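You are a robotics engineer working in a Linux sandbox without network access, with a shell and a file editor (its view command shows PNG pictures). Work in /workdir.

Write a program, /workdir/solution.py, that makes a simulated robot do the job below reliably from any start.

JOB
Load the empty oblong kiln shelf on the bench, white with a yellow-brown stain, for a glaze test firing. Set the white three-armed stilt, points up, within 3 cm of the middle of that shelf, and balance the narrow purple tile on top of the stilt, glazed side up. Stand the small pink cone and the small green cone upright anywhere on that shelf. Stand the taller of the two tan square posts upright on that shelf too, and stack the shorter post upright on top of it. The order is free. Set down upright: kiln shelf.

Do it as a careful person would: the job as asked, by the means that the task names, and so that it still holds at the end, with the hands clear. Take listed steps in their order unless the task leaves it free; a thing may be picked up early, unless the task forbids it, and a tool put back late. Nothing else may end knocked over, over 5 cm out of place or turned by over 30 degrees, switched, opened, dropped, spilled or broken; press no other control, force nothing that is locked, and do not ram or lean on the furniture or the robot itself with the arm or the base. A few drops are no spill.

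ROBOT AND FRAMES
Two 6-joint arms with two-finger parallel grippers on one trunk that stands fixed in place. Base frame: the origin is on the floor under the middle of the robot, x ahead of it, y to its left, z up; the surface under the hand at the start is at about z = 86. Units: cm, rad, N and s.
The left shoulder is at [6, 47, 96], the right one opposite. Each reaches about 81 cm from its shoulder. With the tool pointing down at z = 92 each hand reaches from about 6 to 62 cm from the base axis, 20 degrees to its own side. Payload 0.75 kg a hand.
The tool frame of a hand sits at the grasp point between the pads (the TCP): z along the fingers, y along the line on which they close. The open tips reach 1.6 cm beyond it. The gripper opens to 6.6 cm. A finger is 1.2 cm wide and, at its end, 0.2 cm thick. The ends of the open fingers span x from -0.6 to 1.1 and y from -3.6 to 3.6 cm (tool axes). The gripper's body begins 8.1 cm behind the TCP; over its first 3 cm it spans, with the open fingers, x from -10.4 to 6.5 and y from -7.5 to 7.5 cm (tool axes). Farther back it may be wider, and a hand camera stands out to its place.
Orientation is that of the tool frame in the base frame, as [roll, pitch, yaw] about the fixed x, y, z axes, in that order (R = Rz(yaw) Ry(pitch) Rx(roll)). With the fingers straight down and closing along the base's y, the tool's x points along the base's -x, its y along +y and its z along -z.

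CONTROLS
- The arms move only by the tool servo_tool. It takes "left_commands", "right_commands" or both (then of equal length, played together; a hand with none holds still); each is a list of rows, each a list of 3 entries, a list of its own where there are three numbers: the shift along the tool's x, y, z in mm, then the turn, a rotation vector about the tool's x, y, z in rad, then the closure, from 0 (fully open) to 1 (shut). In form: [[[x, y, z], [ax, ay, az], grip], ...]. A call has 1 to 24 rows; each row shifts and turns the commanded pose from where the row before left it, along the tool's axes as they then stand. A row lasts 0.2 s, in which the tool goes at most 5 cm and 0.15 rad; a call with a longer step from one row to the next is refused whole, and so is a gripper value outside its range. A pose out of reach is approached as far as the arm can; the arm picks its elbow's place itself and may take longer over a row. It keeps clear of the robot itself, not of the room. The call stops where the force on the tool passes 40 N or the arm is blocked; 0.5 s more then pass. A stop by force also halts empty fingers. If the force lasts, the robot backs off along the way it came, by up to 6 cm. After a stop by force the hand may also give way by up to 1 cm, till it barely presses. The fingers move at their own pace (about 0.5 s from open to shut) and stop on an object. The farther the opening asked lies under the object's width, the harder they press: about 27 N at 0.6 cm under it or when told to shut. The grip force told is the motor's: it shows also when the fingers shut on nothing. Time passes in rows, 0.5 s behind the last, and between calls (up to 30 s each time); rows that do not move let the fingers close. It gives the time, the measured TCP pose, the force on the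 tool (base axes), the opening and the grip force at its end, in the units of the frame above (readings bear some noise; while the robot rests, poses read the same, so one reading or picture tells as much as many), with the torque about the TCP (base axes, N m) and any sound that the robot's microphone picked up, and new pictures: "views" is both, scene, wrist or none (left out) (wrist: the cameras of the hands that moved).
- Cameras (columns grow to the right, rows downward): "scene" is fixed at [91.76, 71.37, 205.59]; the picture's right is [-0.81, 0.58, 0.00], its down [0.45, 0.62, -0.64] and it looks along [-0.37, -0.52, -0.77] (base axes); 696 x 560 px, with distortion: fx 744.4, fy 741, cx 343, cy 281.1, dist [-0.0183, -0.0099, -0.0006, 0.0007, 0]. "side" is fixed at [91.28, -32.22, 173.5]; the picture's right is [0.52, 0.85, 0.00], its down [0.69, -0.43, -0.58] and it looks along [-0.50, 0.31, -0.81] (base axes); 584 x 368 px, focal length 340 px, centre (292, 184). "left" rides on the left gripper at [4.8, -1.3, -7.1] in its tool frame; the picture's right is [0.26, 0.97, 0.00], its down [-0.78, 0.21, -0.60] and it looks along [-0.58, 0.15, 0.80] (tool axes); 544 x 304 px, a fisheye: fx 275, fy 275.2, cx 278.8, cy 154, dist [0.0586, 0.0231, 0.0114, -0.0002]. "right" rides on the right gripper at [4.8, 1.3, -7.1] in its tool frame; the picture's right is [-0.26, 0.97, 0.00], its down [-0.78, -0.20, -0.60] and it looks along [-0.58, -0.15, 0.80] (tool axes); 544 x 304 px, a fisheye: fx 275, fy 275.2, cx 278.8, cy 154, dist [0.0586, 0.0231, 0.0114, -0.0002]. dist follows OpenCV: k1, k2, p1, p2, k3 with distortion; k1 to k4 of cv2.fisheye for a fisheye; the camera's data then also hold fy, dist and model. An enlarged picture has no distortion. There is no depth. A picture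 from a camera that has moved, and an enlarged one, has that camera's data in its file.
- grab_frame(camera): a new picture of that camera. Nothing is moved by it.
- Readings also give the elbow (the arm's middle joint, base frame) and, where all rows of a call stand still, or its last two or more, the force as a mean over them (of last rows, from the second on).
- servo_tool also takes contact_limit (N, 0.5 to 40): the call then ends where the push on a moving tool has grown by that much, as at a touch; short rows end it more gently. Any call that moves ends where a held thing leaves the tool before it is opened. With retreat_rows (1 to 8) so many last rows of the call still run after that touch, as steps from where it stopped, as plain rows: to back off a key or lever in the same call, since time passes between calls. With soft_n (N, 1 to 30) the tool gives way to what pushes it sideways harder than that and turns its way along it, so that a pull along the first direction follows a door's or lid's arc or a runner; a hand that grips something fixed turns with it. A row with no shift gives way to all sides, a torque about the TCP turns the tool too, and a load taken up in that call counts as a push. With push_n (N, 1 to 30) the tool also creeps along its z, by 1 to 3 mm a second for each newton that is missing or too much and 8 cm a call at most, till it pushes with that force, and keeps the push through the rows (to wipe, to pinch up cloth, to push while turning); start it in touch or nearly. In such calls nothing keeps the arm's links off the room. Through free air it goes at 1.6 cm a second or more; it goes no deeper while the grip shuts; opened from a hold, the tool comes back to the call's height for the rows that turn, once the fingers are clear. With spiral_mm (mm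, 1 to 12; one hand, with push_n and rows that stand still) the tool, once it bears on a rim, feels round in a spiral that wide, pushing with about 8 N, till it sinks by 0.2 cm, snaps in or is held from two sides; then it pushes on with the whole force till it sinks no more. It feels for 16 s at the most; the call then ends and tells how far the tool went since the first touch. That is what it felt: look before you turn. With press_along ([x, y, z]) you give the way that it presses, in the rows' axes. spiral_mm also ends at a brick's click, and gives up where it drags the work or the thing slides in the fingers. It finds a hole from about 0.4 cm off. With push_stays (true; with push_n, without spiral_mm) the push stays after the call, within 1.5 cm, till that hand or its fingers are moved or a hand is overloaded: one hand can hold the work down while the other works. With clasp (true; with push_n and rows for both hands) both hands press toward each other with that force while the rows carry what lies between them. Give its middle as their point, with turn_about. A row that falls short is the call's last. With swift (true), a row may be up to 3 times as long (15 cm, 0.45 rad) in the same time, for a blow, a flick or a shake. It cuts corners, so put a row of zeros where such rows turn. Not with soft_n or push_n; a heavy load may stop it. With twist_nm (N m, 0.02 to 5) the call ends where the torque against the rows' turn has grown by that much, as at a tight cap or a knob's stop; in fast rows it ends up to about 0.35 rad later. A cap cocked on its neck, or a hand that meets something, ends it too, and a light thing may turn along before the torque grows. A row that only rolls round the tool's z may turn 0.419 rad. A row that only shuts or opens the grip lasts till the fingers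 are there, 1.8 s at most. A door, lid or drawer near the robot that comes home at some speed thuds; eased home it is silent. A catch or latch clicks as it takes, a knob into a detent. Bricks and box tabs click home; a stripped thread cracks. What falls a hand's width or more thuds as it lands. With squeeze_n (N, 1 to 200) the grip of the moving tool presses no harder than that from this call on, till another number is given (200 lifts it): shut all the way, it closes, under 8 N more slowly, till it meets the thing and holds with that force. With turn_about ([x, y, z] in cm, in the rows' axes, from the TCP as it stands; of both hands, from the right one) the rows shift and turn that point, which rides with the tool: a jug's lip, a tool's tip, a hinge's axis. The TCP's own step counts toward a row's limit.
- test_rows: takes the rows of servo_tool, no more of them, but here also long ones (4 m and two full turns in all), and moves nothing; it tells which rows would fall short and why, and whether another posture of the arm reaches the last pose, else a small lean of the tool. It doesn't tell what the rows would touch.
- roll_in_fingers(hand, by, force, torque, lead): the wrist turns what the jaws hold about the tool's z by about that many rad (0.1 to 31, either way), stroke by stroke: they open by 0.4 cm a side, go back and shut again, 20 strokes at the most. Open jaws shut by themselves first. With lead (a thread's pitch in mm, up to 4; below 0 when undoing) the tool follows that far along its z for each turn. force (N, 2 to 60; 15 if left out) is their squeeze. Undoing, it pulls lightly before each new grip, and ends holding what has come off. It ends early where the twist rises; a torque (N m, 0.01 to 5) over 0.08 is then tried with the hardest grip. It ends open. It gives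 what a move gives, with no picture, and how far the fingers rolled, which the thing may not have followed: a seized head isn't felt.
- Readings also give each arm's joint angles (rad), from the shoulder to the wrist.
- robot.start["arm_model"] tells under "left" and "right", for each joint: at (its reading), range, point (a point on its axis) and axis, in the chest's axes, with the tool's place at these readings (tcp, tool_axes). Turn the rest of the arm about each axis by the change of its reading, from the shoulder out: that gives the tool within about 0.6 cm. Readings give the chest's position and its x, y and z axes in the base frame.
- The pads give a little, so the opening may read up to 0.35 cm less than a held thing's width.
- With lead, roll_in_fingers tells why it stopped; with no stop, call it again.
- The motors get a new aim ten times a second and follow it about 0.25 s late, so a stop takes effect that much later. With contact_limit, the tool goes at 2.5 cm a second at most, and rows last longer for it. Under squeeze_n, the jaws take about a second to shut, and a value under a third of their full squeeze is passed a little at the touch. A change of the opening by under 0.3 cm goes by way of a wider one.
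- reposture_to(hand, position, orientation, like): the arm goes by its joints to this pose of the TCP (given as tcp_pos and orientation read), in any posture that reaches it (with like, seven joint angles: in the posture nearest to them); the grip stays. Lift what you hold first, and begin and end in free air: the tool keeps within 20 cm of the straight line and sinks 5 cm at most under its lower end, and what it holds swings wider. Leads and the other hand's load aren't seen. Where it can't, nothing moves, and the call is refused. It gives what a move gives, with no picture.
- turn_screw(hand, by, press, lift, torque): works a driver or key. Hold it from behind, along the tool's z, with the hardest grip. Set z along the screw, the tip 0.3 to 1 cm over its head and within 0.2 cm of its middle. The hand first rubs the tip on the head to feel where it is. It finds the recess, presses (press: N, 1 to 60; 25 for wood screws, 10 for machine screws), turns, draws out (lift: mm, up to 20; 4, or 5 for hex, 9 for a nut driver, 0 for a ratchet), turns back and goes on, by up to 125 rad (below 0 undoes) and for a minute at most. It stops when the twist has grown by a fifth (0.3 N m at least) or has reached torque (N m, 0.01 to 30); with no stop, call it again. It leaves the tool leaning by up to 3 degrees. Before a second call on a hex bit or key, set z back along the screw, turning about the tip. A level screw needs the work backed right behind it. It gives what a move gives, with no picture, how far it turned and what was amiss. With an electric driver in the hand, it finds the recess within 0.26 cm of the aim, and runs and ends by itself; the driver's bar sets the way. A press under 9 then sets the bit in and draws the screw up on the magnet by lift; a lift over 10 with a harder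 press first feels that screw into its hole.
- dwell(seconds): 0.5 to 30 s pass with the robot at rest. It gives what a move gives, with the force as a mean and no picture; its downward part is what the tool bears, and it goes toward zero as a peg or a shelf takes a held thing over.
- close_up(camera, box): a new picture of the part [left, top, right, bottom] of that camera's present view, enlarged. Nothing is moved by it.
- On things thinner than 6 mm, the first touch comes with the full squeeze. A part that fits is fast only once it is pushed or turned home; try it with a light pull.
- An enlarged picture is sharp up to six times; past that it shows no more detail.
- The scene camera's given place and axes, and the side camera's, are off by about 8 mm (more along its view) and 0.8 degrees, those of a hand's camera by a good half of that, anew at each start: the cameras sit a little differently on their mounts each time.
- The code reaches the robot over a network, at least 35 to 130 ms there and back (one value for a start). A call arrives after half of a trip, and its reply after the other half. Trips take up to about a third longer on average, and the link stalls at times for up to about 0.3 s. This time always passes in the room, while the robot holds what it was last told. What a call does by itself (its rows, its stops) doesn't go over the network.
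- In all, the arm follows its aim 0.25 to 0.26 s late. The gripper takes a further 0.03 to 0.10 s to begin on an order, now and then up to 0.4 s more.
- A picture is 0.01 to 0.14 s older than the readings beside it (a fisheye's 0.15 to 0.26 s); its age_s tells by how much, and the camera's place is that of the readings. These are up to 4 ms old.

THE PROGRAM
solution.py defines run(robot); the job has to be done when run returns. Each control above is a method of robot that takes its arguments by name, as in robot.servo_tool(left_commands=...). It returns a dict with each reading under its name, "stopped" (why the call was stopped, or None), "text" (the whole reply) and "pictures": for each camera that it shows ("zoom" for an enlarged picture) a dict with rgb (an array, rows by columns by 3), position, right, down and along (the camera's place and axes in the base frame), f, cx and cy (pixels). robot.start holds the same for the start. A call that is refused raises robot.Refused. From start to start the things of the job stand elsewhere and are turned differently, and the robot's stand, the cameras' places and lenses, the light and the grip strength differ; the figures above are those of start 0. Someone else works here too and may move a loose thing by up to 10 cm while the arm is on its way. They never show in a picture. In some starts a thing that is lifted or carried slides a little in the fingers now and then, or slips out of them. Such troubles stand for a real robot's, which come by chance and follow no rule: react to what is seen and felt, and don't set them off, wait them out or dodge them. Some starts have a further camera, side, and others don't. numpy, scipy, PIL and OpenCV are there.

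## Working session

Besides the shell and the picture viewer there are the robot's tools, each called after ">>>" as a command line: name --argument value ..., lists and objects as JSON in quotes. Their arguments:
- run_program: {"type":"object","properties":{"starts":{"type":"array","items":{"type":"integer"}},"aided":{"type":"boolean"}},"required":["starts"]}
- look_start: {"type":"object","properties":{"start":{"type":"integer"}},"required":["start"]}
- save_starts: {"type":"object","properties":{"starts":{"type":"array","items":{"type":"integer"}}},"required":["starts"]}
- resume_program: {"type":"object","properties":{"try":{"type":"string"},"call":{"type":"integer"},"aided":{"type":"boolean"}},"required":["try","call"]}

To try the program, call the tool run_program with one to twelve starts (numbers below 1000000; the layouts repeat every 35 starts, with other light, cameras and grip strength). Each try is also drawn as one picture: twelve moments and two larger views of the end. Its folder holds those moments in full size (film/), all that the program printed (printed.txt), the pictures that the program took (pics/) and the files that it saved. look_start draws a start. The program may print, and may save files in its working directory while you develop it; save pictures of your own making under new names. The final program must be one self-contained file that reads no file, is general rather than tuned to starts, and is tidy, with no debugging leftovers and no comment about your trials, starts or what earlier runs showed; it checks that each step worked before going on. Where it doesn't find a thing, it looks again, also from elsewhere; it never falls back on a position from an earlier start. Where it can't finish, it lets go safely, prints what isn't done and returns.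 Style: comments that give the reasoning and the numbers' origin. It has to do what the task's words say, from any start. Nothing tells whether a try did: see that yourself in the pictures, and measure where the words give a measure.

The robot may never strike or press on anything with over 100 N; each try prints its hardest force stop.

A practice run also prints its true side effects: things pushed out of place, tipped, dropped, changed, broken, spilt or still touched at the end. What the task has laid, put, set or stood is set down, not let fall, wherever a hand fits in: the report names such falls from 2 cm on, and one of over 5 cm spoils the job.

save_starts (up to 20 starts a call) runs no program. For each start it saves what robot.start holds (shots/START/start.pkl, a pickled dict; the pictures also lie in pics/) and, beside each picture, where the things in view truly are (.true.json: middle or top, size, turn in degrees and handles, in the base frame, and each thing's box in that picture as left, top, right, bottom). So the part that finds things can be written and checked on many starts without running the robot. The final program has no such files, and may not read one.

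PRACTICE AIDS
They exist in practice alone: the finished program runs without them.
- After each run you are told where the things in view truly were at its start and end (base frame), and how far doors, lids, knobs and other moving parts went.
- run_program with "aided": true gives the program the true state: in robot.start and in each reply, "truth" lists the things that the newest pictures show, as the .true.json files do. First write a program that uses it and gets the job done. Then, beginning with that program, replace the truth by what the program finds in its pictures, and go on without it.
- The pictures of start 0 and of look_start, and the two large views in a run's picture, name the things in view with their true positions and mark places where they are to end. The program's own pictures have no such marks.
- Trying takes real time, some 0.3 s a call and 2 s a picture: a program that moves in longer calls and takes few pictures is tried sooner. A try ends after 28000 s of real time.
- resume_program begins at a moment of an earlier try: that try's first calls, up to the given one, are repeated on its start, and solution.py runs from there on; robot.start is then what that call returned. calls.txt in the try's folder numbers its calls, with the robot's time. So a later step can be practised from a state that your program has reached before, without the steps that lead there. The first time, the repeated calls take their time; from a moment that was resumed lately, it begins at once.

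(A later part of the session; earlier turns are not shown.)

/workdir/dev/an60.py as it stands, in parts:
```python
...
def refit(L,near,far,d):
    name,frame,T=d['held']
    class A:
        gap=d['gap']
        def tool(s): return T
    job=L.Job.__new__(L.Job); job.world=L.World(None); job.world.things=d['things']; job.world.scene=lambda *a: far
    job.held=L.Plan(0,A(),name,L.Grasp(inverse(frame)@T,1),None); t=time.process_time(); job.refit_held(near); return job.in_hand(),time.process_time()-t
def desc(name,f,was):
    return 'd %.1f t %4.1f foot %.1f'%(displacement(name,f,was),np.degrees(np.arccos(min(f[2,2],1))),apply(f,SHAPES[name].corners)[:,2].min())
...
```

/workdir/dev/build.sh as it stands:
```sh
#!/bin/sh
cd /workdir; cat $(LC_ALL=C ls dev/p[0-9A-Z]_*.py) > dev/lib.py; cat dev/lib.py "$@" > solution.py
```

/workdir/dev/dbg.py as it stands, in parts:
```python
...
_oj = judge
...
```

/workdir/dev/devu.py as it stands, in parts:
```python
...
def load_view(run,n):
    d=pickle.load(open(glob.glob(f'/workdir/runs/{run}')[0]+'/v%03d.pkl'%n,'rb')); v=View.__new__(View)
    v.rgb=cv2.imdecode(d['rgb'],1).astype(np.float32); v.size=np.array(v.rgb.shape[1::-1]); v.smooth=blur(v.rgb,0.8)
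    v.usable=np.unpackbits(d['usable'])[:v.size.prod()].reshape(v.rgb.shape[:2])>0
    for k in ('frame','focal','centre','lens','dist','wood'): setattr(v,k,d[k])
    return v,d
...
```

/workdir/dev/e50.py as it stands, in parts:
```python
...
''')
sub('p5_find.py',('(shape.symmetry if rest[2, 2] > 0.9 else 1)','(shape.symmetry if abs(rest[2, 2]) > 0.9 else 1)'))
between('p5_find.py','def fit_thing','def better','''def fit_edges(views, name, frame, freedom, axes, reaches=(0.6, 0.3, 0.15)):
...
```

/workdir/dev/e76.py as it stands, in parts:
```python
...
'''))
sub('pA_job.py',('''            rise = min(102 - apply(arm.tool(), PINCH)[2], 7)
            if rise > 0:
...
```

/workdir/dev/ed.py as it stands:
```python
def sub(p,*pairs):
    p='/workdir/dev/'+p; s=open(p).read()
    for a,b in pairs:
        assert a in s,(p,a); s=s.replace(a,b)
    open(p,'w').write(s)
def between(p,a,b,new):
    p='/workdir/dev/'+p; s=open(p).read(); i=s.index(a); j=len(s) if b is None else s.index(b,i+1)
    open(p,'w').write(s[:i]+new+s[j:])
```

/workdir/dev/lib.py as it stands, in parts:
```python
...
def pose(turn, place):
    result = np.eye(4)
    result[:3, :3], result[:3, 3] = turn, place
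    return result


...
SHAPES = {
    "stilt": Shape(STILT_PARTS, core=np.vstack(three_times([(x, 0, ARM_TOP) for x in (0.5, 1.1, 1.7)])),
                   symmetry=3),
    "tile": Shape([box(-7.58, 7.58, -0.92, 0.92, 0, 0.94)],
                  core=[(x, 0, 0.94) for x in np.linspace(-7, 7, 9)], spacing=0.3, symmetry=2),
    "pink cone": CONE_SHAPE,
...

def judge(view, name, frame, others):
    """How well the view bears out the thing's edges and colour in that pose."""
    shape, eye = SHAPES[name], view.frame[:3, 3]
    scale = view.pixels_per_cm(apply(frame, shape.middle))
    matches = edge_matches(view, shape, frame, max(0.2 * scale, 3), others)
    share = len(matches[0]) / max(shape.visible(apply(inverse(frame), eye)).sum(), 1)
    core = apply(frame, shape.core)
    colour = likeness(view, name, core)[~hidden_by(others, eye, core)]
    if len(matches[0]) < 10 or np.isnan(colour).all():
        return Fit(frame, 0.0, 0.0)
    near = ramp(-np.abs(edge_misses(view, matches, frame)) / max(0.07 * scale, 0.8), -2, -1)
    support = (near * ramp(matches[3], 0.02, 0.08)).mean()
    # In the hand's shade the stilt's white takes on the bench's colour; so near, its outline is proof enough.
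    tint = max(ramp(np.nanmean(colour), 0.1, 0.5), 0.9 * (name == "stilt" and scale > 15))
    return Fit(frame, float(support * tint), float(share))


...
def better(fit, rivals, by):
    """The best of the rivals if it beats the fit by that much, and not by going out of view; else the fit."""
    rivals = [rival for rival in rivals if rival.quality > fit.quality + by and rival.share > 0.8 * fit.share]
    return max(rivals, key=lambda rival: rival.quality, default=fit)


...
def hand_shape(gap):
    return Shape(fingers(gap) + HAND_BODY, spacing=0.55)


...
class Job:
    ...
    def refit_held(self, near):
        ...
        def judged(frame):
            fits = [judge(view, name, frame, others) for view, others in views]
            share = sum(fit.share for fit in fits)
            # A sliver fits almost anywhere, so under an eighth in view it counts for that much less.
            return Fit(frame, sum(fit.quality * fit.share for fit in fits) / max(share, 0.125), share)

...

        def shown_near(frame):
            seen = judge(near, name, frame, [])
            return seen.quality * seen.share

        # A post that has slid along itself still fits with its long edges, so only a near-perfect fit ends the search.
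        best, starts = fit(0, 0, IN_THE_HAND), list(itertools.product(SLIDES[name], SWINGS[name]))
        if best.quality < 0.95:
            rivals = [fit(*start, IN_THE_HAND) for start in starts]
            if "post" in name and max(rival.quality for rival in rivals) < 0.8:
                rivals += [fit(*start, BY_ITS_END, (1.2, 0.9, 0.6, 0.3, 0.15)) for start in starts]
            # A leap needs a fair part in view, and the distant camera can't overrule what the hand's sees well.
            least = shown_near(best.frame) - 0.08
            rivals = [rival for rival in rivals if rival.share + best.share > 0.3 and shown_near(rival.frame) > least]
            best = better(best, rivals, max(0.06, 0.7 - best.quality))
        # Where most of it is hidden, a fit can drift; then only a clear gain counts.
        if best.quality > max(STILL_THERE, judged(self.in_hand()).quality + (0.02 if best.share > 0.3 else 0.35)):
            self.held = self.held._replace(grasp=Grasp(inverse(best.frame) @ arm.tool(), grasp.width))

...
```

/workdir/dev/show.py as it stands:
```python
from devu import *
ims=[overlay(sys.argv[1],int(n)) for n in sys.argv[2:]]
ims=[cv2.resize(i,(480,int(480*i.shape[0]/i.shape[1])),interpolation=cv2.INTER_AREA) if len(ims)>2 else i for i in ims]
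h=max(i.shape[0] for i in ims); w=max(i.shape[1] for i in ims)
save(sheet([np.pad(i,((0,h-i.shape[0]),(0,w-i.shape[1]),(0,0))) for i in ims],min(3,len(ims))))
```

View /workdir/dev/v1.png

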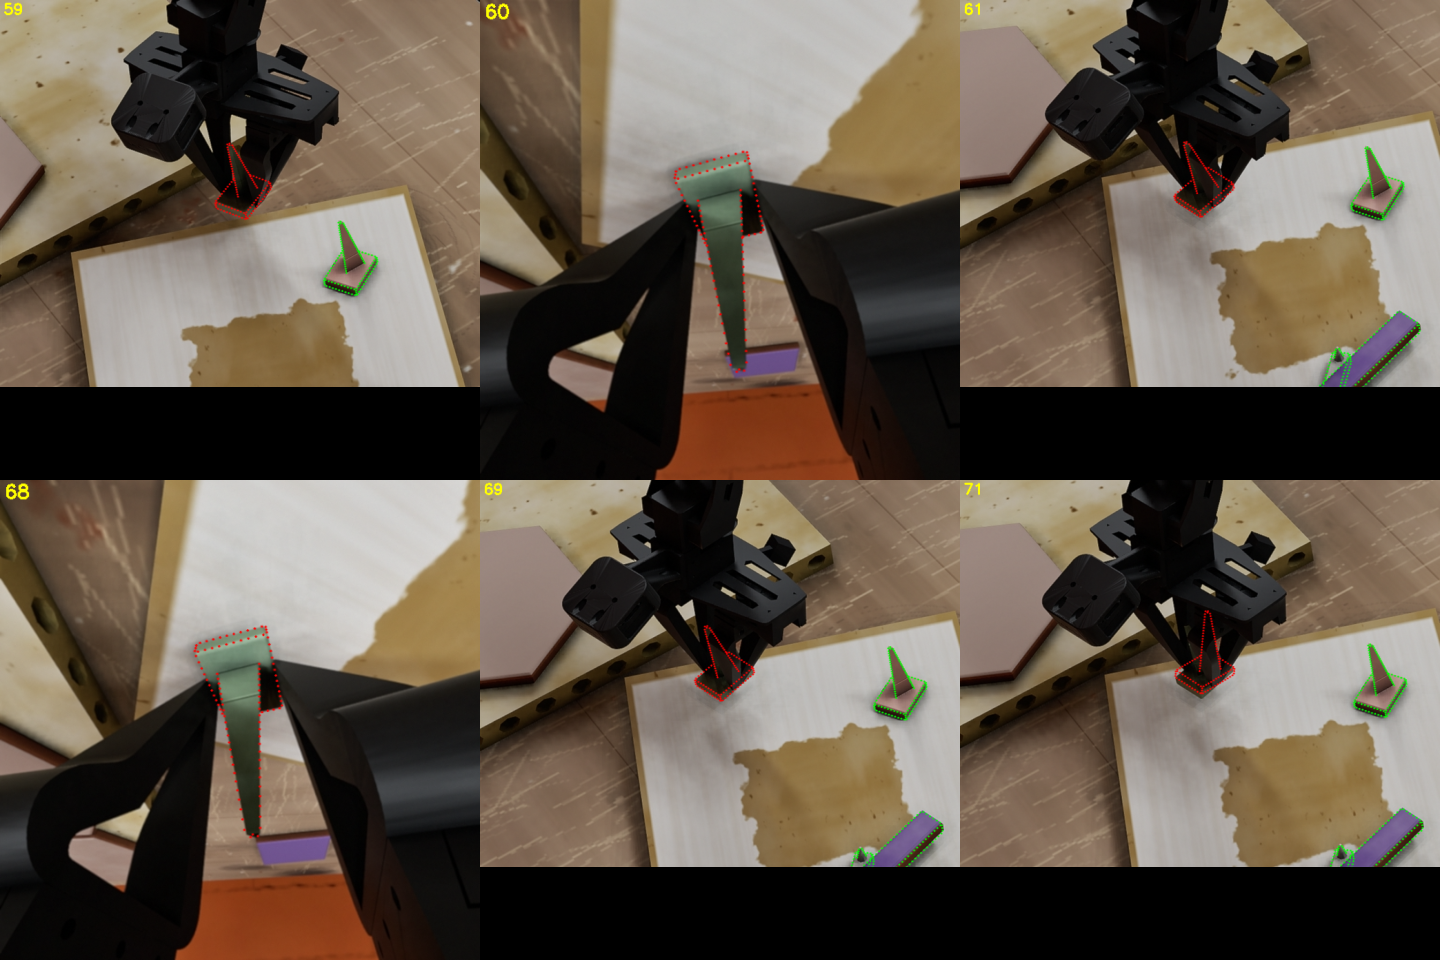

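```bash
cd /workdir/dev; cp lib.py lib_old.py; cat > e77.py <<'E'
from ed import *
sub('p5_find.py',('''def judge(view, name, frame, others):
    """How well the view bears out the thing's edges and colour in that pose."""''','''def judge(view, name, frame, others, shaded=False):
    """How well the view bears out the thing's edges and, unless it is in deep shade, its colour in that pose."""'''),
('''0.9 * (name == "stilt" and scale > 15))''','''0.9 * (shaded or name == "stilt" and scale > 15))'''))
sub('pA_job.py',('''            fits = [judge(view, name, frame, others) for view, others in views]
''','''            fits = [judge(view, name, frame, others, shaded=view is far) for view, others in views]
'''),('''        def shown_near(frame):
            seen = judge(near, name, frame, [])
            return seen.quality * seen.share
''','''        def shown_near(frame):
            seen = judge(near, name, frame, [])
            return np.array([seen.quality * seen.share, seen.quality * (seen.share > 0.4)])
'''),('''            rivals = [rival for rival in rivals if rival.share + best.share > 0.3 and shown_near(rival.frame) > least]
''','''            rivals = [rival for rival in rivals
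                      if rival.share + best.share > 0.3 and (shown_near(rival.frame) > least).all()]
'''))
sub('dbg.py',('''def judge(view, name, frame, others):
    r = _oj(view, name, frame, others);''','''def judge(view, name, frame, others, **k):
    r = _oj(view, name, frame, others, **k);'''))
E
python e77.py; cd ..; sh dev/build.sh dev/dbg.py; cd dev; (OMP_NUM_THREADS=1 timeout 570 python an60.py '03[034]_*' > o1.txt 2>&1 &  OMP_NUM_THREADS=1 timeout 570 python an60.py '0[23][279]_*' > o2.txt 2>&1; wait); cat o1.txt o2.txt
```

```text
030_start4552 65 tall post | old d 5.0 t 23.0 foot 88.3 1.9s | new d 4.6 t 24.3 foot 88.7 2.5s | true ('23', '88.2')
034_start5551 53 green cone | old d 2.8 t 28.7 foot 90.9 0.3s | new d 0.0 t  0.1 foot 91.6 0.3s | true ('0', '91.5')
034_start5551 55 green cone | old d 0.2 t 31.2 foot 91.0 0.2s | new d 2.9 t  0.7 foot 91.7 0.2s | true ('0', '91.5')
034_start5662 60 green cone | old d 2.1 t 20.9 foot 89.5 0.4s | new d 0.0 t  0.4 foot 90.5 0.3s | true ('0', '90.3')
034_start5662 62 green cone | old d 0.0 t 20.9 foot 89.5 0.4s | new d 1.6 t  5.4 foot 90.2 0.4s | true ('0', '90.3')
034_start5662 68 green cone | old d 1.8 t 16.4 foot 90.1 0.3s | new d 0.0 t  0.3 foot 90.4 0.3s | true ('0', '90.3')
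034_start5662 70 green cone | old d 0.0 t 16.4 foot 90.1 0.3s | new d 1.7 t  0.3 foot 90.4 0.3s | true ('0', '90.3')
961 looks, 7 differ
022_start1148 26 tile | old d 2.2 t  9.7 foot 88.7 0.8s | new d 0.0 t  0.3 foot 90.8 0.8s | true ('10', '88.5')
```

```bash
cd /workdir/dev; grep -n -A2 "look .* v026" ../runs/022_start1148/log.txt | cut -c1-200; cat > an68.py <<'E'
from an60x import *
run,lv=sys.argv[1],int(sys.argv[2])
near,d=load_view(run,lv); far=load_view(run,lv+1)[0]; name,was,T=d['held']
hand=[(hand_shape(round(d['gap'],1)),T)]+[(SHAPES[n],f) for n,f in d['things'].items()]
for tag,f in (('was',was),('old',refit(lib_old,near,far,d)[0]),('new',refit(lib,near,far,d)[0])):
    print(tag,desc(name,f,was),'near %.2f/%.2f'%judge(near,name,f,[])[1:],'far %.2f/%.2f'%judge(far,name,f,hand)[1:],'shaded %.2f/%.2f'%judge(far,name,f,hand,True)[1:])
E
sed '/^n=0;diff=0/,$d' an60.py > an60x.py; OMP_NUM_THREADS=1 timeout 100 python an68.py 022_start1148 26; python show.py 022_start1148 26 27
```

```text
99: 205.8   look right v026 c108 was off [0.01 0.02 0.02] [ 0.    0.05 -0.02] deg sd 0.01 
100- 205.8   scene v027 c109 [ 38.32 -13.6   90.97]
101- 205.8    in hand 0.98/0.39 1.00/0.82 u 0.46/0.42 0.17/0.84 n56 [ 0.09 -0.    0.06] [-1.55  9.75  0.83] gap 1.78 (42.80 -13.82 89.95 y176 t9.7)
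was d 0.0 t  0.3 foot 90.8 near 0.46/0.42 far 0.17/0.84 shaded 0.29/0.84
old d 2.2 t  9.7 foot 88.7 near 0.98/0.39 far 1.00/0.82 shaded 1.00/0.82
new d 0.0 t  0.3 foot 90.8 near 0.46/0.42 far 0.17/0.84 shaded 0.29/0.84
```

View /workdir/dev/v.png

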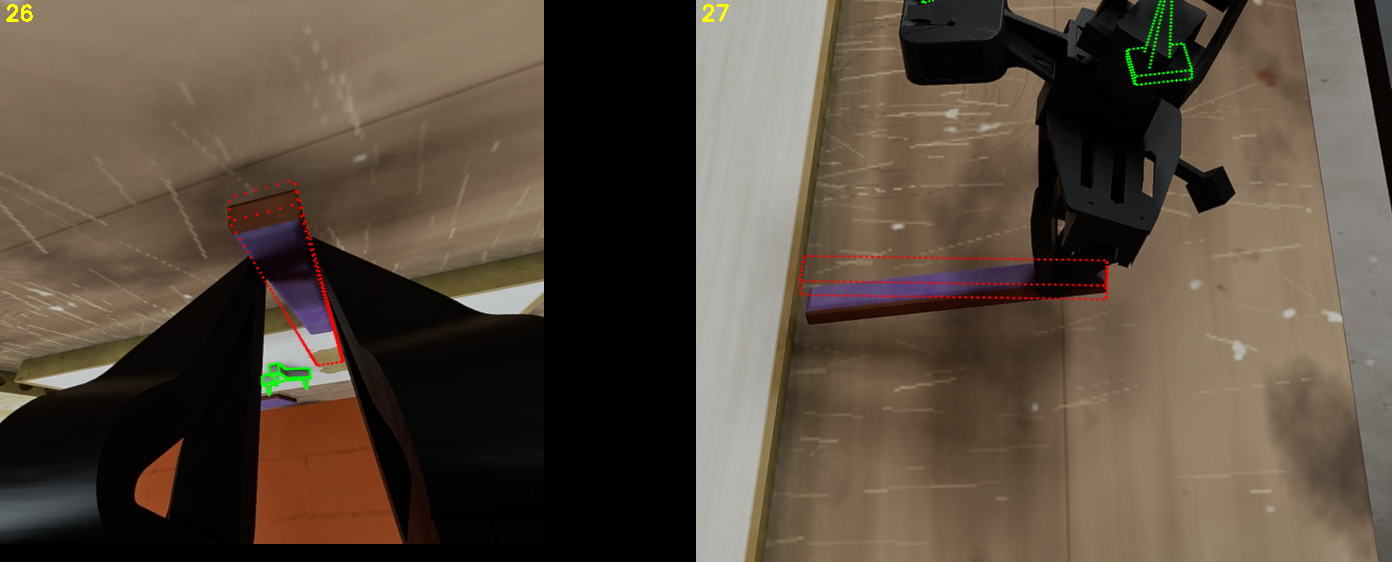

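```bash
cd /workdir/dev; cat > e78.py <<'E'
from ed import *
sub('pA_job.py',('''            return np.array([seen.quality * seen.share, seen.quality * (seen.share > 0.4)])
''','''            return seen.quality * seen.share
'''),('''            rivals = [rival for rival in rivals
                      if rival.share + best.share > 0.3 and (shown_near(rival.frame) > least).all()]
''','''            rivals = [rival for rival in rivals if rival.share + best.share > 0.3 and shown_near(rival.frame) > least]
'''))
E
python e78.py; cd ..; sh dev/build.sh dev/dbg.py; cd dev; (OMP_NUM_THREADS=1 timeout 1500 python an60.py '03[0234]_*' > o1.txt 2>&1 &  OMP_NUM_THREADS=1 timeout 1500 python an60.py '02[2345679]_*' > o2.txt 2>&1; wait); cat o1.txt o2.txt
```

```text
Still running in the background as job /tmp/bash_jobs.1000/2bae6edb1a20 (pid 4213).
```

```bash
cd /workdir/dev; cat o1.txt o2.txt
```

```text
032_start5033 53 green cone | old d 0.3 t  3.8 foot 91.6 0.4s | new d 0.1 t  0.7 foot 91.7 0.4s | true ('1', '91.6')
032_start5033 55 green cone | old d 0.0 t  0.3 foot 90.6 0.4s | new d 0.4 t  4.3 foot 90.4 0.4s | true ('4', '90.4')
034_start5551 53 green cone | old d 2.8 t 28.7 foot 90.9 0.4s | new d 0.0 t  0.1 foot 91.6 0.4s | true ('0', '91.5')
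034_start5551 55 green cone | old d 0.2 t 31.2 foot 91.0 0.2s | new d 2.9 t  0.7 foot 91.7 0.2s | true ('0', '91.5')
034_start5662 60 green cone | old d 2.1 t 20.9 foot 89.5 0.3s | new d 0.0 t  0.4 foot 90.5 0.3s | true ('0', '90.3')
034_start5662 62 green cone | old d 0.0 t 20.9 foot 89.5 0.4s | new d 1.6 t  5.4 foot 90.2 0.4s | true ('0', '90.3')
034_start5662 68 green cone | old d 1.8 t 16.4 foot 90.1 0.3s | new d 0.0 t  0.3 foot 90.4 0.4s | true ('0', '90.3')
034_start5662 70 green cone | old d 0.0 t 16.4 foot 90.1 0.3s | new d 1.7 t  0.3 foot 90.4 0.2s | true ('0', '90.3')
1279 looks, 8 differ
1791 looks, 0 differ
```

```bash
cd /workdir/dev; cp p*.py ../keep/; cat p0_base.py p1_view.py p2_shapes.py
```

```text
"""Loads the white kiln shelf: the stilt with the tile on it, two cones, and a stack of two posts.

The scene camera finds the shelf and the things, by colour and then by fitting their outlines, and
draws a map of the bench's markings. Matched with that map, each picture from a hand tells where the
hand truly is, which its motors' readings miss by centimetres.

The job then goes step by step: survey the bench, plan a grasp and a way for the next thing that is
not in its place, pick it up, and put it down. The hands look before every touch. Whatever does not
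go as planned raises Trouble, and the next step starts from what the cameras then show.
"""

import contextlib
import copy
import functools
import itertools
from collections import namedtuple

import cv2
import numpy as np
from scipy.spatial import ConvexHull
from scipy.spatial.transform import Rotation

BENCH_Z = 86.0
UP = np.array([0.0, 0.0, 1.0])
DEG = np.pi / 180


# ---------------------------------------------------------------------------
# Poses are 4 x 4 matrices, lengths are in cm
# ---------------------------------------------------------------------------

def rot(vector):
    return cv2.Rodrigues(np.asarray(vector, float))[0]


def rotvec(matrix):
    return Rotation.from_matrix(matrix[:3, :3]).as_rotvec()


def pose(turn, place):
    result = np.eye(4)
    result[:3, :3], result[:3, 3] = turn, place
    return result


def flat_pose(x, y, z, yaw):
    return pose(rot([0, 0, yaw]), [x, y, z])


def inverse(frame):
    return pose(frame[:3, :3].T, -frame[:3, :3].T @ frame[:3, 3])


def apply(frame, points):
    return np.asarray(points, float) @ frame[:3, :3].T + frame[:3, 3]


def shifted(frame, shift):
    return pose(frame[:3, :3], frame[:3, 3] + shift)


def nudged(frame, step):
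    """The frame shifted by step[:3] and turned about its own origin by step[3:], in base axes."""
    return pose(rot(step[3:6]) @ frame[:3, :3], frame[:3, 3] + step[:3])


def difference(frame, origin):
    """The step for which nudged(origin, step) is the frame."""
    return np.r_[frame[:3, 3] - origin[:3, 3], rotvec(frame[:3, :3] @ origin[:3, :3].T)]


def yaw_of(frame):
    """The turn about the vertical that is left once the frame is tipped upright by the shortest way."""
    return np.arctan2(frame[1, 0] - frame[0, 1], frame[0, 0] + frame[1, 1])


def wrap(angle, period=2 * np.pi):
    return (angle + period / 2) % period - period / 2


def robust_fit(residuals, start, spread, scale, rounds=6):
    """Gauss-Newton with Cauchy weights and a prior of that spread round zero.

    Gives the parameters and their covariance; `scale` is the residuals' noise.
    """
    x, spread = np.array(start, float), np.asarray(spread, float)
    for _ in range(rounds):
        r = residuals(x)
        slopes = np.array([(residuals(x + 1e-4 * e) - r) / 1e-4 for e in np.eye(len(x))]).T
        weight = 1 / (1 + (r / (1.5 * scale)) ** 2) / scale ** 2
        normal = slopes.T @ (slopes * weight[:, None]) + np.diag(spread ** -2)
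        x -= np.linalg.solve(normal, slopes.T @ (weight * r) + x / spread ** 2)
    return x, np.linalg.inv(normal)


# ---------------------------------------------------------------------------
# Pictures
# ---------------------------------------------------------------------------

def sample(image, pixels):
    """Interpolated values at an (a, b, 2) array of pixels; zero outside the image."""
    pixels = np.clip(pixels, -10, 1e4).astype(np.float32)
    return cv2.remap(image, pixels[..., 0], pixels[..., 1], cv2.INTER_LINEAR)


def blur(image, sigma):
    return cv2.GaussianBlur(image, (0, 0), sigma)


def grow(mask, pixels):
    size = 2 * abs(int(pixels)) + 1
    work = cv2.dilate if pixels > 0 else cv2.erode
    return work(mask.astype(np.uint8), np.ones((size, size), np.uint8)) > 0


class View:
    """A picture with its lens and with the pose that we believe its camera had."""

    def __init__(self, picture):
        self.rgb = picture["rgb"].astype(np.float32)
        axes = np.array([picture["right"], picture["down"], picture["along"]], float).T
        self.frame = pose(Rotation.from_matrix(axes).as_matrix(), picture["position"])
        self.focal = np.array([picture["f"], picture.get("fy", picture["f"])], float)
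        # The given centre counts from the first pixel's corner, arrays from its middle.
        self.centre = np.array([picture["cx"], picture["cy"]], float) - 0.5
        self.lens, self.dist = picture.get("model"), picture.get("dist")
        self.size = np.array(self.rgb.shape[1::-1])
        self.smooth = blur(self.rgb, 0.8)
        self.usable = np.ones(self.rgb.shape[:2], bool)
        self.wood = None

    def project(self, points, frame=None):
        frame = self.frame if frame is None else frame
        local = (np.asarray(points, float) - frame[:3, 3]) @ frame[:3, :3]
        xy = local[..., :2] / np.maximum(local[..., 2:], 1e-2)
        if self.lens is not None:
            k = self.dist
            if self.lens == "fisheye":
                r = np.linalg.norm(xy, axis=-1, keepdims=True) + 1e-9
                t = np.arctan(r)
                xy = xy / r * t * (1 + k[0] * t ** 2 + k[1] * t ** 4 + k[2] * t ** 6 + k[3] * t ** 8)
            else:
                # Far outside the picture the polynomial would fold back into it.
                r2 = np.minimum((xy ** 2).sum(-1, keepdims=True), 1.5)
                x, y = xy[..., :1], xy[..., 1:]
                xy = xy * (1 + k[0] * r2 + k[1] * r2 ** 2 + k[4] * r2 ** 3) + np.concatenate(
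                    [2 * k[2] * x * y + k[3] * (r2 + 2 * x * x),
                     k[2] * (r2 + 2 * y * y) + 2 * k[3] * x * y], -1)
        return xy * self.focal + self.centre

    def rays(self, pixels):
        """Base-frame directions through pixels of a picture without distortion."""
        xy = (np.asarray(pixels, float) - self.centre) / self.focal
        return np.concatenate([xy, np.ones_like(xy[..., :1])], -1) @ self.frame[:3, :3].T

    def shows(self, pixels, mask=None):
        """Which pixels lie in the picture and in the mask (by default, its usable part)."""
        x, y = pixels[..., 0] + 0.5, pixels[..., 1] + 0.5
        inside = (x >= 0) & (y >= 0) & (x < self.size[0]) & (y < self.size[1])
        mask = self.usable if mask is None else mask
        return inside & mask[(y * inside).astype(int), (x * inside).astype(int)]

    def pixels_per_cm(self, point):
        return self.focal[0] / max((point - self.frame[:3, 3]) @ self.frame[:3, 2], 1.0)


def stitch(whole, tiles):
    """One large picture from close-ups of a fixed camera.

    Each close-up has an exposure of its own, so its broad shading is taken from the whole picture.
    """
    focal = np.mean([tile.focal[0] for tile in tiles])
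    low = np.min([-tile.centre / tile.focal for tile in tiles], 0)
    high = np.max([(tile.size - 1 - tile.centre) / tile.focal for tile in tiles], 0)
    size = np.ceil((high - low) * focal).astype(int)
    total, weights = np.zeros((size[1], size[0], 3), np.float32), np.zeros(size[::-1], np.float32)
    for tile in tiles:
        grid = np.stack(np.meshgrid(np.arange(tile.size[0]), np.arange(tile.size[1])), -1)
        pixels = whole.project(whole.frame[:3, 3] + tile.rays(grid))
        coarse, seen = sample(whole.rgb, pixels), grow(whole.shows(pixels), -4)
        matched = np.empty_like(tile.rgb)
        levels = np.linspace(1, 99, 25)
        for c in range(3):
            have = np.r_[0, np.percentile(blur(tile.rgb[..., c], 1.5)[seen], levels), 256]
            want = np.r_[0, np.percentile(coarse[..., c][seen], levels), 256]
            curve = np.polyfit(have[:-1], want[:-1], 2)
            matched[..., c] = np.polyval(curve, np.minimum(tile.rgb[..., c], have[-2] + 30))
        zoom = focal / tile.focal
        warp = np.c_[np.diag(zoom), -low * focal - tile.centre * zoom]
        # Weights that fade toward a tile's border hide the seams.
        weight = (np.minimum(grid, tile.size - 1 - grid).min(-1).clip(0, 20)).astype(np.float32)
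        total += cv2.warpAffine(matched * weight[..., None], warp, tuple(size))
        weights += cv2.warpAffine(weight, warp, tuple(size))
    axes = whole.frame[:3, :3].T
    view = View(dict(rgb=(total / np.maximum(weights, 1e-3)[..., None]).clip(0, 255),
                     right=axes[0], down=axes[1], along=axes[2], position=whole.frame[:3, 3],
                     f=focal, cx=0.5 - low[0] * focal, cy=0.5 - low[1] * focal))
    view.usable = weights > 0.5
    return view


# ---------------------------------------------------------------------------
# The things' shapes, measured in close-ups. Origin: middle of the foot, z up.
# ---------------------------------------------------------------------------

def box(x0, x1, y0, y1, z0, z1):
    return np.array(list(itertools.product((x0, x1), (y0, y1), (z0, z1))), float)


def ring(radius, z, corners=8, x=0.0):
    angles = np.arange(corners) * 2 * np.pi / corners
    return np.c_[x + radius * np.cos(angles), radius * np.sin(angles), np.full(corners, z)]


class Shape:
    """Convex parts, and points along their edges and along marks on their faces.

    `core` lists points at which the thing shows its colour, and `symmetry` tells how often it looks
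    the same in one turn.
    """

    def __init__(self, parts, marks=(), core=(), spacing=0.25, symmetry=1, outline=True):
        self.parts = [np.array(part, float) for part in parts]
        self.core, self.symmetry = np.array(core, float), symmetry
        self.corners = np.vstack(self.parts)
        self.height = self.corners[:, 2].max()
        self.middle = np.array([0, 0, self.height / 2])
        self.radius = np.linalg.norm(self.corners - self.middle, axis=1).max()
        self.planes, edges = [], []
        for index, part in enumerate(self.parts):
            hull = ConvexHull(part)
            self.planes.append(np.unique(hull.equations.round(4), axis=0).astype(np.float32))
            for face, others in enumerate(hull.neighbors if outline else []):
                for k, other in enumerate(others):
                    normals = hull.equations[[face, other], :3]
                    if other > face and normals[0] @ normals[1] < 0.9999:
                        edges.append((*part[np.delete(hull.simplices[face], k)], *normals, index))
        for loop, normal in marks:
            edges += [(a, b, normal, normal, 0) for a, b in zip(loop, np.roll(loop, -1, 0))]
        rows = []
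        for a, b, first, second, index in edges:
            length = np.linalg.norm(b - a)
            count = int(round(length / spacing))
            rows += [np.r_[a + (b - a) * (i + 0.5) / count, (b - a) / length, first, second, index]
                     for i in range(count)]
        rows = np.array(rows)
        self.points, self.tangents, self.first, self.second = np.split(rows[:, :12], 4, 1)
        self.owner = rows[:, 12].astype(int)
        # Fewer points do for collision tests.
        points = np.vstack([self.corners, self.points])
        self.skin = points[np.unique(np.round(points / (3 * spacing)), axis=0, return_index=True)[1]]
        # A blunt edge shows only where it is part of the outline.
        creases = (self.first * self.second).sum(1)
        self.blunt = (creases > 0.65) & (creases < 0.99995)

    def hides(self, eye, points, owner=None):
        """Which points a part other than their own covers, all in the shape's frame."""
        hidden = np.zeros(len(points), bool)
        for index, planes in enumerate(self.planes):
            near = points @ planes[:, :3].T + planes[:, 3] - 0.01
            slope = (eye - points) @ planes[:, :3].T
            cut = -near / np.where(np.abs(slope) < 1e-9, 1e-9, slope)
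            enter = np.where(slope < 0, cut, 0).max(1).clip(0)
            leave = np.where(slope >= 0, cut, 1).min(1).clip(None, 1)
            hidden |= (enter < leave) & (True if owner is None else owner != index)
        return hidden

    def visible(self, eye):
        first = ((eye - self.points) * self.first).sum(1) > 0
        second = ((eye - self.points) * self.second).sum(1) > 0
        seen = np.where(self.blunt, first ^ second, first | second)
        if len(self.parts) > 1:
            seen[seen] = ~self.hides(eye, self.points[seen], self.owner[seen])
        return seen

    def distance(self, points):
        """How far points lie outside (beside corners, a little too low); below zero inside."""
        columns = np.ones((4, points.size // 3), np.float32)
        columns[:3] = points.reshape(-1, 3).T
        return np.min([(planes @ columns).max(0) for planes in self.planes], 0).reshape(points.shape[:-1])


def post_shape(width, height, bore):
    # The flanks bulge: the corners stand in by 5.5 % of the half width.
    half, corner = width / 2, width / 2 * 0.945
    section = [(corner * x, corner * y) for x in (-1, 1) for y in (-1, 1)]
    section += [(half, 0), (-half, 0), (0, half), (0, -half)]
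    return Shape([[(x, y, z) for x, y in section for z in (0, height)]],
                 [(ring(bore, height, 16), UP), (ring(bore, 0, 16), -UP)],
                 np.vstack([ring(1.4, share * height, 4) for share in (0.2, 0.6, 1)]), 0.35, 4)


def three_times(points):
    return [np.array(points) @ rot([0, 0, k * 120 * DEG]).T for k in range(3)]


# The stilt's origin is its hub. Each arm carries a point 2.8 cm out.
ARM_TOP = 1.05
STILT_PARTS = (three_times(box(0, 3.36, -0.58, 0.58, 0, ARM_TOP))
               + three_times(np.vstack([ring(0.37, ARM_TOP, x=2.8), ring(0.08, 2.3, x=2.8)])))
# Turned over so, it has its arms where they were and its points on their other face.
STILT_OVER = pose(rot([np.pi, 0, 0]), ARM_TOP * UP)
# A cone is a three-sided spike on a plate.
CONE_SHAPE = Shape([box(-1.68, 1.68, -1.28, 1.28, 0, 0.65),
                    [(0.61, 0, 0.65), (-0.75, 0.8, 0.65), (-0.75, -0.8, 0.65),
                     (0.7, 0, 6.15), (0.41, 0.18, 6.15), (0.41, -0.18, 6.15)]],
                   core=np.vstack([box(-1.15, 1.15, -0.8, 0.8, 0.65, 0.65)[::2],
                                   [(-0.2, 0, 1.5), (-0.05, 0, 2.5), (0.1, 0, 3.5)]]))
SHAPES = {
    "stilt": Shape(STILT_PARTS, core=np.vstack(three_times([(x, 0, ARM_TOP) for x in (0.5, 1.1, 1.7)])),
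                   symmetry=3),
    "tile": Shape([box(-7.58, 7.58, -0.92, 0.92, 0, 0.94)],
                  core=[(x, 0, 0.94) for x in np.linspace(-7, 7, 9)], spacing=0.3, symmetry=2),
    "pink cone": CONE_SHAPE,
    "green cone": CONE_SHAPE,
    "tall post": post_shape(4.22, 10.15, 1.01),
    "short post": post_shape(3.84, 5.03, 0.91),
}
# The order of work: the far middle first, and the stack last, so that no arm has to pass it.
THINGS = list(SHAPES)


def lying(shape, down):
    """The pose in which the shape lies over the origin with that direction of its own pointing down."""
    frame = pose(Rotation.align_vectors(-UP, down)[0].as_matrix(), np.zeros(3))
    return shifted(frame, -np.r_[apply(frame, shape.core).mean(0)[:2], apply(frame, shape.corners)[:, 2].min()])


def fallen(frame):
    """Whether a thing let go in that pose stays down: the stilt and the cones tip at 60 to 75 degrees."""
    return frame[2, 2] < 0.4


# How a thing can lie once it has fallen over. A cone rests on its tip and an edge of its plate, and
# the stilt on its three points, on two arms' ends, or on those and their points.
UPRIGHT = np.eye(4)
FALLEN_CONE = [lying(CONE_SHAPE, down) for down in ((1, 0, 0.18), (-1, 0, 0.38), (0, 1, 0.2), (0, -1, 0.2))]
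FALLEN = {"stilt": [lying(SHAPES["stilt"], down) for down in (UP, (-1, 0, 0), (-1, 0, 0.45))], "tile": [],
          "pink cone": FALLEN_CONE, "green cone": FALLEN_CONE,
          **{name: [lying(SHAPES[name], (1, 0, 0))] for name in ("tall post", "short post")}}
# The hand can't always turn a low thing all the way up again, but from these poses it rights itself:
# the stilt on two arms' ends at 35 or 62 degrees, a cone on an edge of its plate at 30.
TILTED_CONE = [lying(CONE_SHAPE, (0.58 * x, 0.58 * y, -1)) for x, y in ((1, 0), (-1, 0), (0, 1), (0, -1))]
TILTED = {"stilt": [lying(SHAPES["stilt"], (x, 0, -1)) for x in (-0.7, -1.88)],
          "pink cone": TILTED_CONE, "green cone": TILTED_CONE}


def look_alikes(name):
    """The turns about its own vertical after which a thing looks the same."""
    return np.array([flat_pose(0, 0, 0, yaw) for yaw in np.linspace(0, 2 * np.pi, SHAPES[name].symmetry, False)])


def nearest_rest(name, frame):
    """The way in which a thing comes to stand or lie if it is let go in that pose."""
    rests = [rest @ turn for rest in FALLEN[name] for turn in look_alikes(name)] if fallen(frame) else []
    return max(rests, key=lambda rest: rest[2, :3] @ frame[2, :3], default=UPRIGHT)


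# The shelf is 50 x 25 x 2.2. Its white coat ends short of the tan rim, and that border is the
# sharpest line on it.
SHELF_HALF, SHELF_HEIGHT = np.array([25.0, 12.5]), 2.2
COAT_HALF = np.array([24.17, 12.08])
SHELF_Z = BENCH_Z + SHELF_HEIGHT
SHAPES["shelf"] = Shape(
    [box(-SHELF_HALF[0], SHELF_HALF[0], -SHELF_HALF[1], SHELF_HALF[1], 0, SHELF_HEIGHT)],
    [(np.array([[*(COAT_HALF * signs), SHELF_HEIGHT] for signs in ((1, 1), (-1, 1), (-1, -1), (1, -1))]), UP)],
    spacing=0.6, symmetry=2, outline=False)


def silhouette(view, shape, frame, mask=None):
    """The pixels that the shape covers in that pose, drawn into the mask if one is given."""
    mask = np.zeros(view.usable.shape, np.uint8) if mask is None else mask
    for part in shape.parts:
        points = apply(frame, part)
        depth = (points - view.frame[:3, 3]) @ view.frame[:3, 2]
        if (depth < 1).all():
            continue
        # Corners behind the camera give way to the points where their edges leave its view.
        front, back = points[depth >= 1], points[depth < 1]
        share = (depth[depth >= 1, None] - 1) / (depth[depth >= 1, None] - depth[None, depth < 1])
        cuts = front[:, None] + share[..., None] * (back[None] - front[:, None])
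        pixels = view.project(np.vstack([front, cuts.reshape(-1, 3)])).clip(-3e4, 3e4)
        cv2.fillConvexPoly(mask, cv2.convexHull((pixels * 8).astype(np.int32)), 1, shift=3)
    return mask


def hidden_by(solids, eye, points):
    """Which points one of the solids, each a shape and its pose, hides from the eye."""
    hidden = np.zeros(len(points), bool)
    for shape, frame in solids:
        hidden |= shape.hides(apply(inverse(frame), eye), apply(inverse(frame), points))
    return hidden


def edge_matches(view, shape, frame, reach, others=(), whiteness=False):
    """Looks across the shape's visible edges, `reach` pixels each way, for the sharpest step.

    Gives the edge points (shape's frame), their normals and matches in the picture, and the steps'
    heights. With `whiteness`, only a fall from white on the way outward counts.
    """
    eye = view.frame[:3, 3]
    seen = shape.visible(apply(inverse(frame), eye))
    local, tangents = shape.points[seen], shape.tangents[seen]
    points = apply(frame, local)
    pixels = view.project(points)
    along = view.project(points + 0.05 * tangents @ frame[:3, :3].T) - pixels
    along /= np.linalg.norm(along, axis=1, keepdims=True) + 1e-9
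    normals = along[:, ::-1] * [-1, 1]
    keep = ((points - eye) @ view.frame[:3, 2] > 2) & ~hidden_by(others, eye, points)
    for side in (-1, 0, 1):
        keep &= view.shows(pixels + side * (reach + 2) * normals)
    local, pixels, along, normals = local[keep], pixels[keep], along[keep], normals[keep]
    if not len(local):
        return local, normals, pixels, np.zeros(0)
    steps = np.arange(-int(reach) - 2, int(reach) + 3)
    line = pixels[:, None] + steps[None, :, None] * normals[:, None]
    profile = sum(sample(view.rgb, line + t * along[:, None]) for t in (-1.5, 0, 1.5)) / 3
    if whiteness:
        # The rim has about half the coat's blue; what is darker still must not count again.
        white = profile[..., 2].max(1, keepdims=True)
        blue = (profile[..., 2] / (white + 10)).clip(0.5)
        strength = (blue[:, :-2] - blue[:, 2:]).clip(0) * (white > 0.75 * np.median(white))
    else:
        # A change of hue marks an outline more surely than one of brightness, as shadows have too.
        change = np.log((profile[:, 2:] + 25) / (profile[:, :-2] + 25))
        mean = change.mean(-1, keepdims=True)
        strength = np.sqrt(mean[..., 0] ** 2 + 3 * ((change - mean) ** 2).sum(-1))
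    nearness = np.exp(-0.5 * (steps[2:-2] / (0.8 * reach)) ** 2)
    peaks = (strength[:, 1:-1] >= strength[:, 2:]) & (strength[:, 1:-1] >= strength[:, :-2])
    best = (np.sqrt(strength[:, 1:-1]) * peaks * nearness).argmax(1) + 1
    rows = np.arange(len(best))
    before, peak, after = (strength[rows, best + k] for k in (-1, 0, 1))
    offset = steps[best + 1] + (0.5 * (after - before) / (2 * peak - before - after + 1e-6)).clip(-0.5, 0.5)
    return local, normals, pixels + offset[:, None] * normals, peak * peaks[rows, best - 1]


def edge_misses(view, matches, frame, camera=None):
    """How far, in pixels, the edges in that pose lie from their matches."""
    local, normals, matched, _ = matches
    return ((view.project(apply(frame, local), camera) - matched) * normals).sum(1)


def strong(matches, least=0.05):
    keep = matches[3] > least
    return tuple(part[keep] for part in matches)
```

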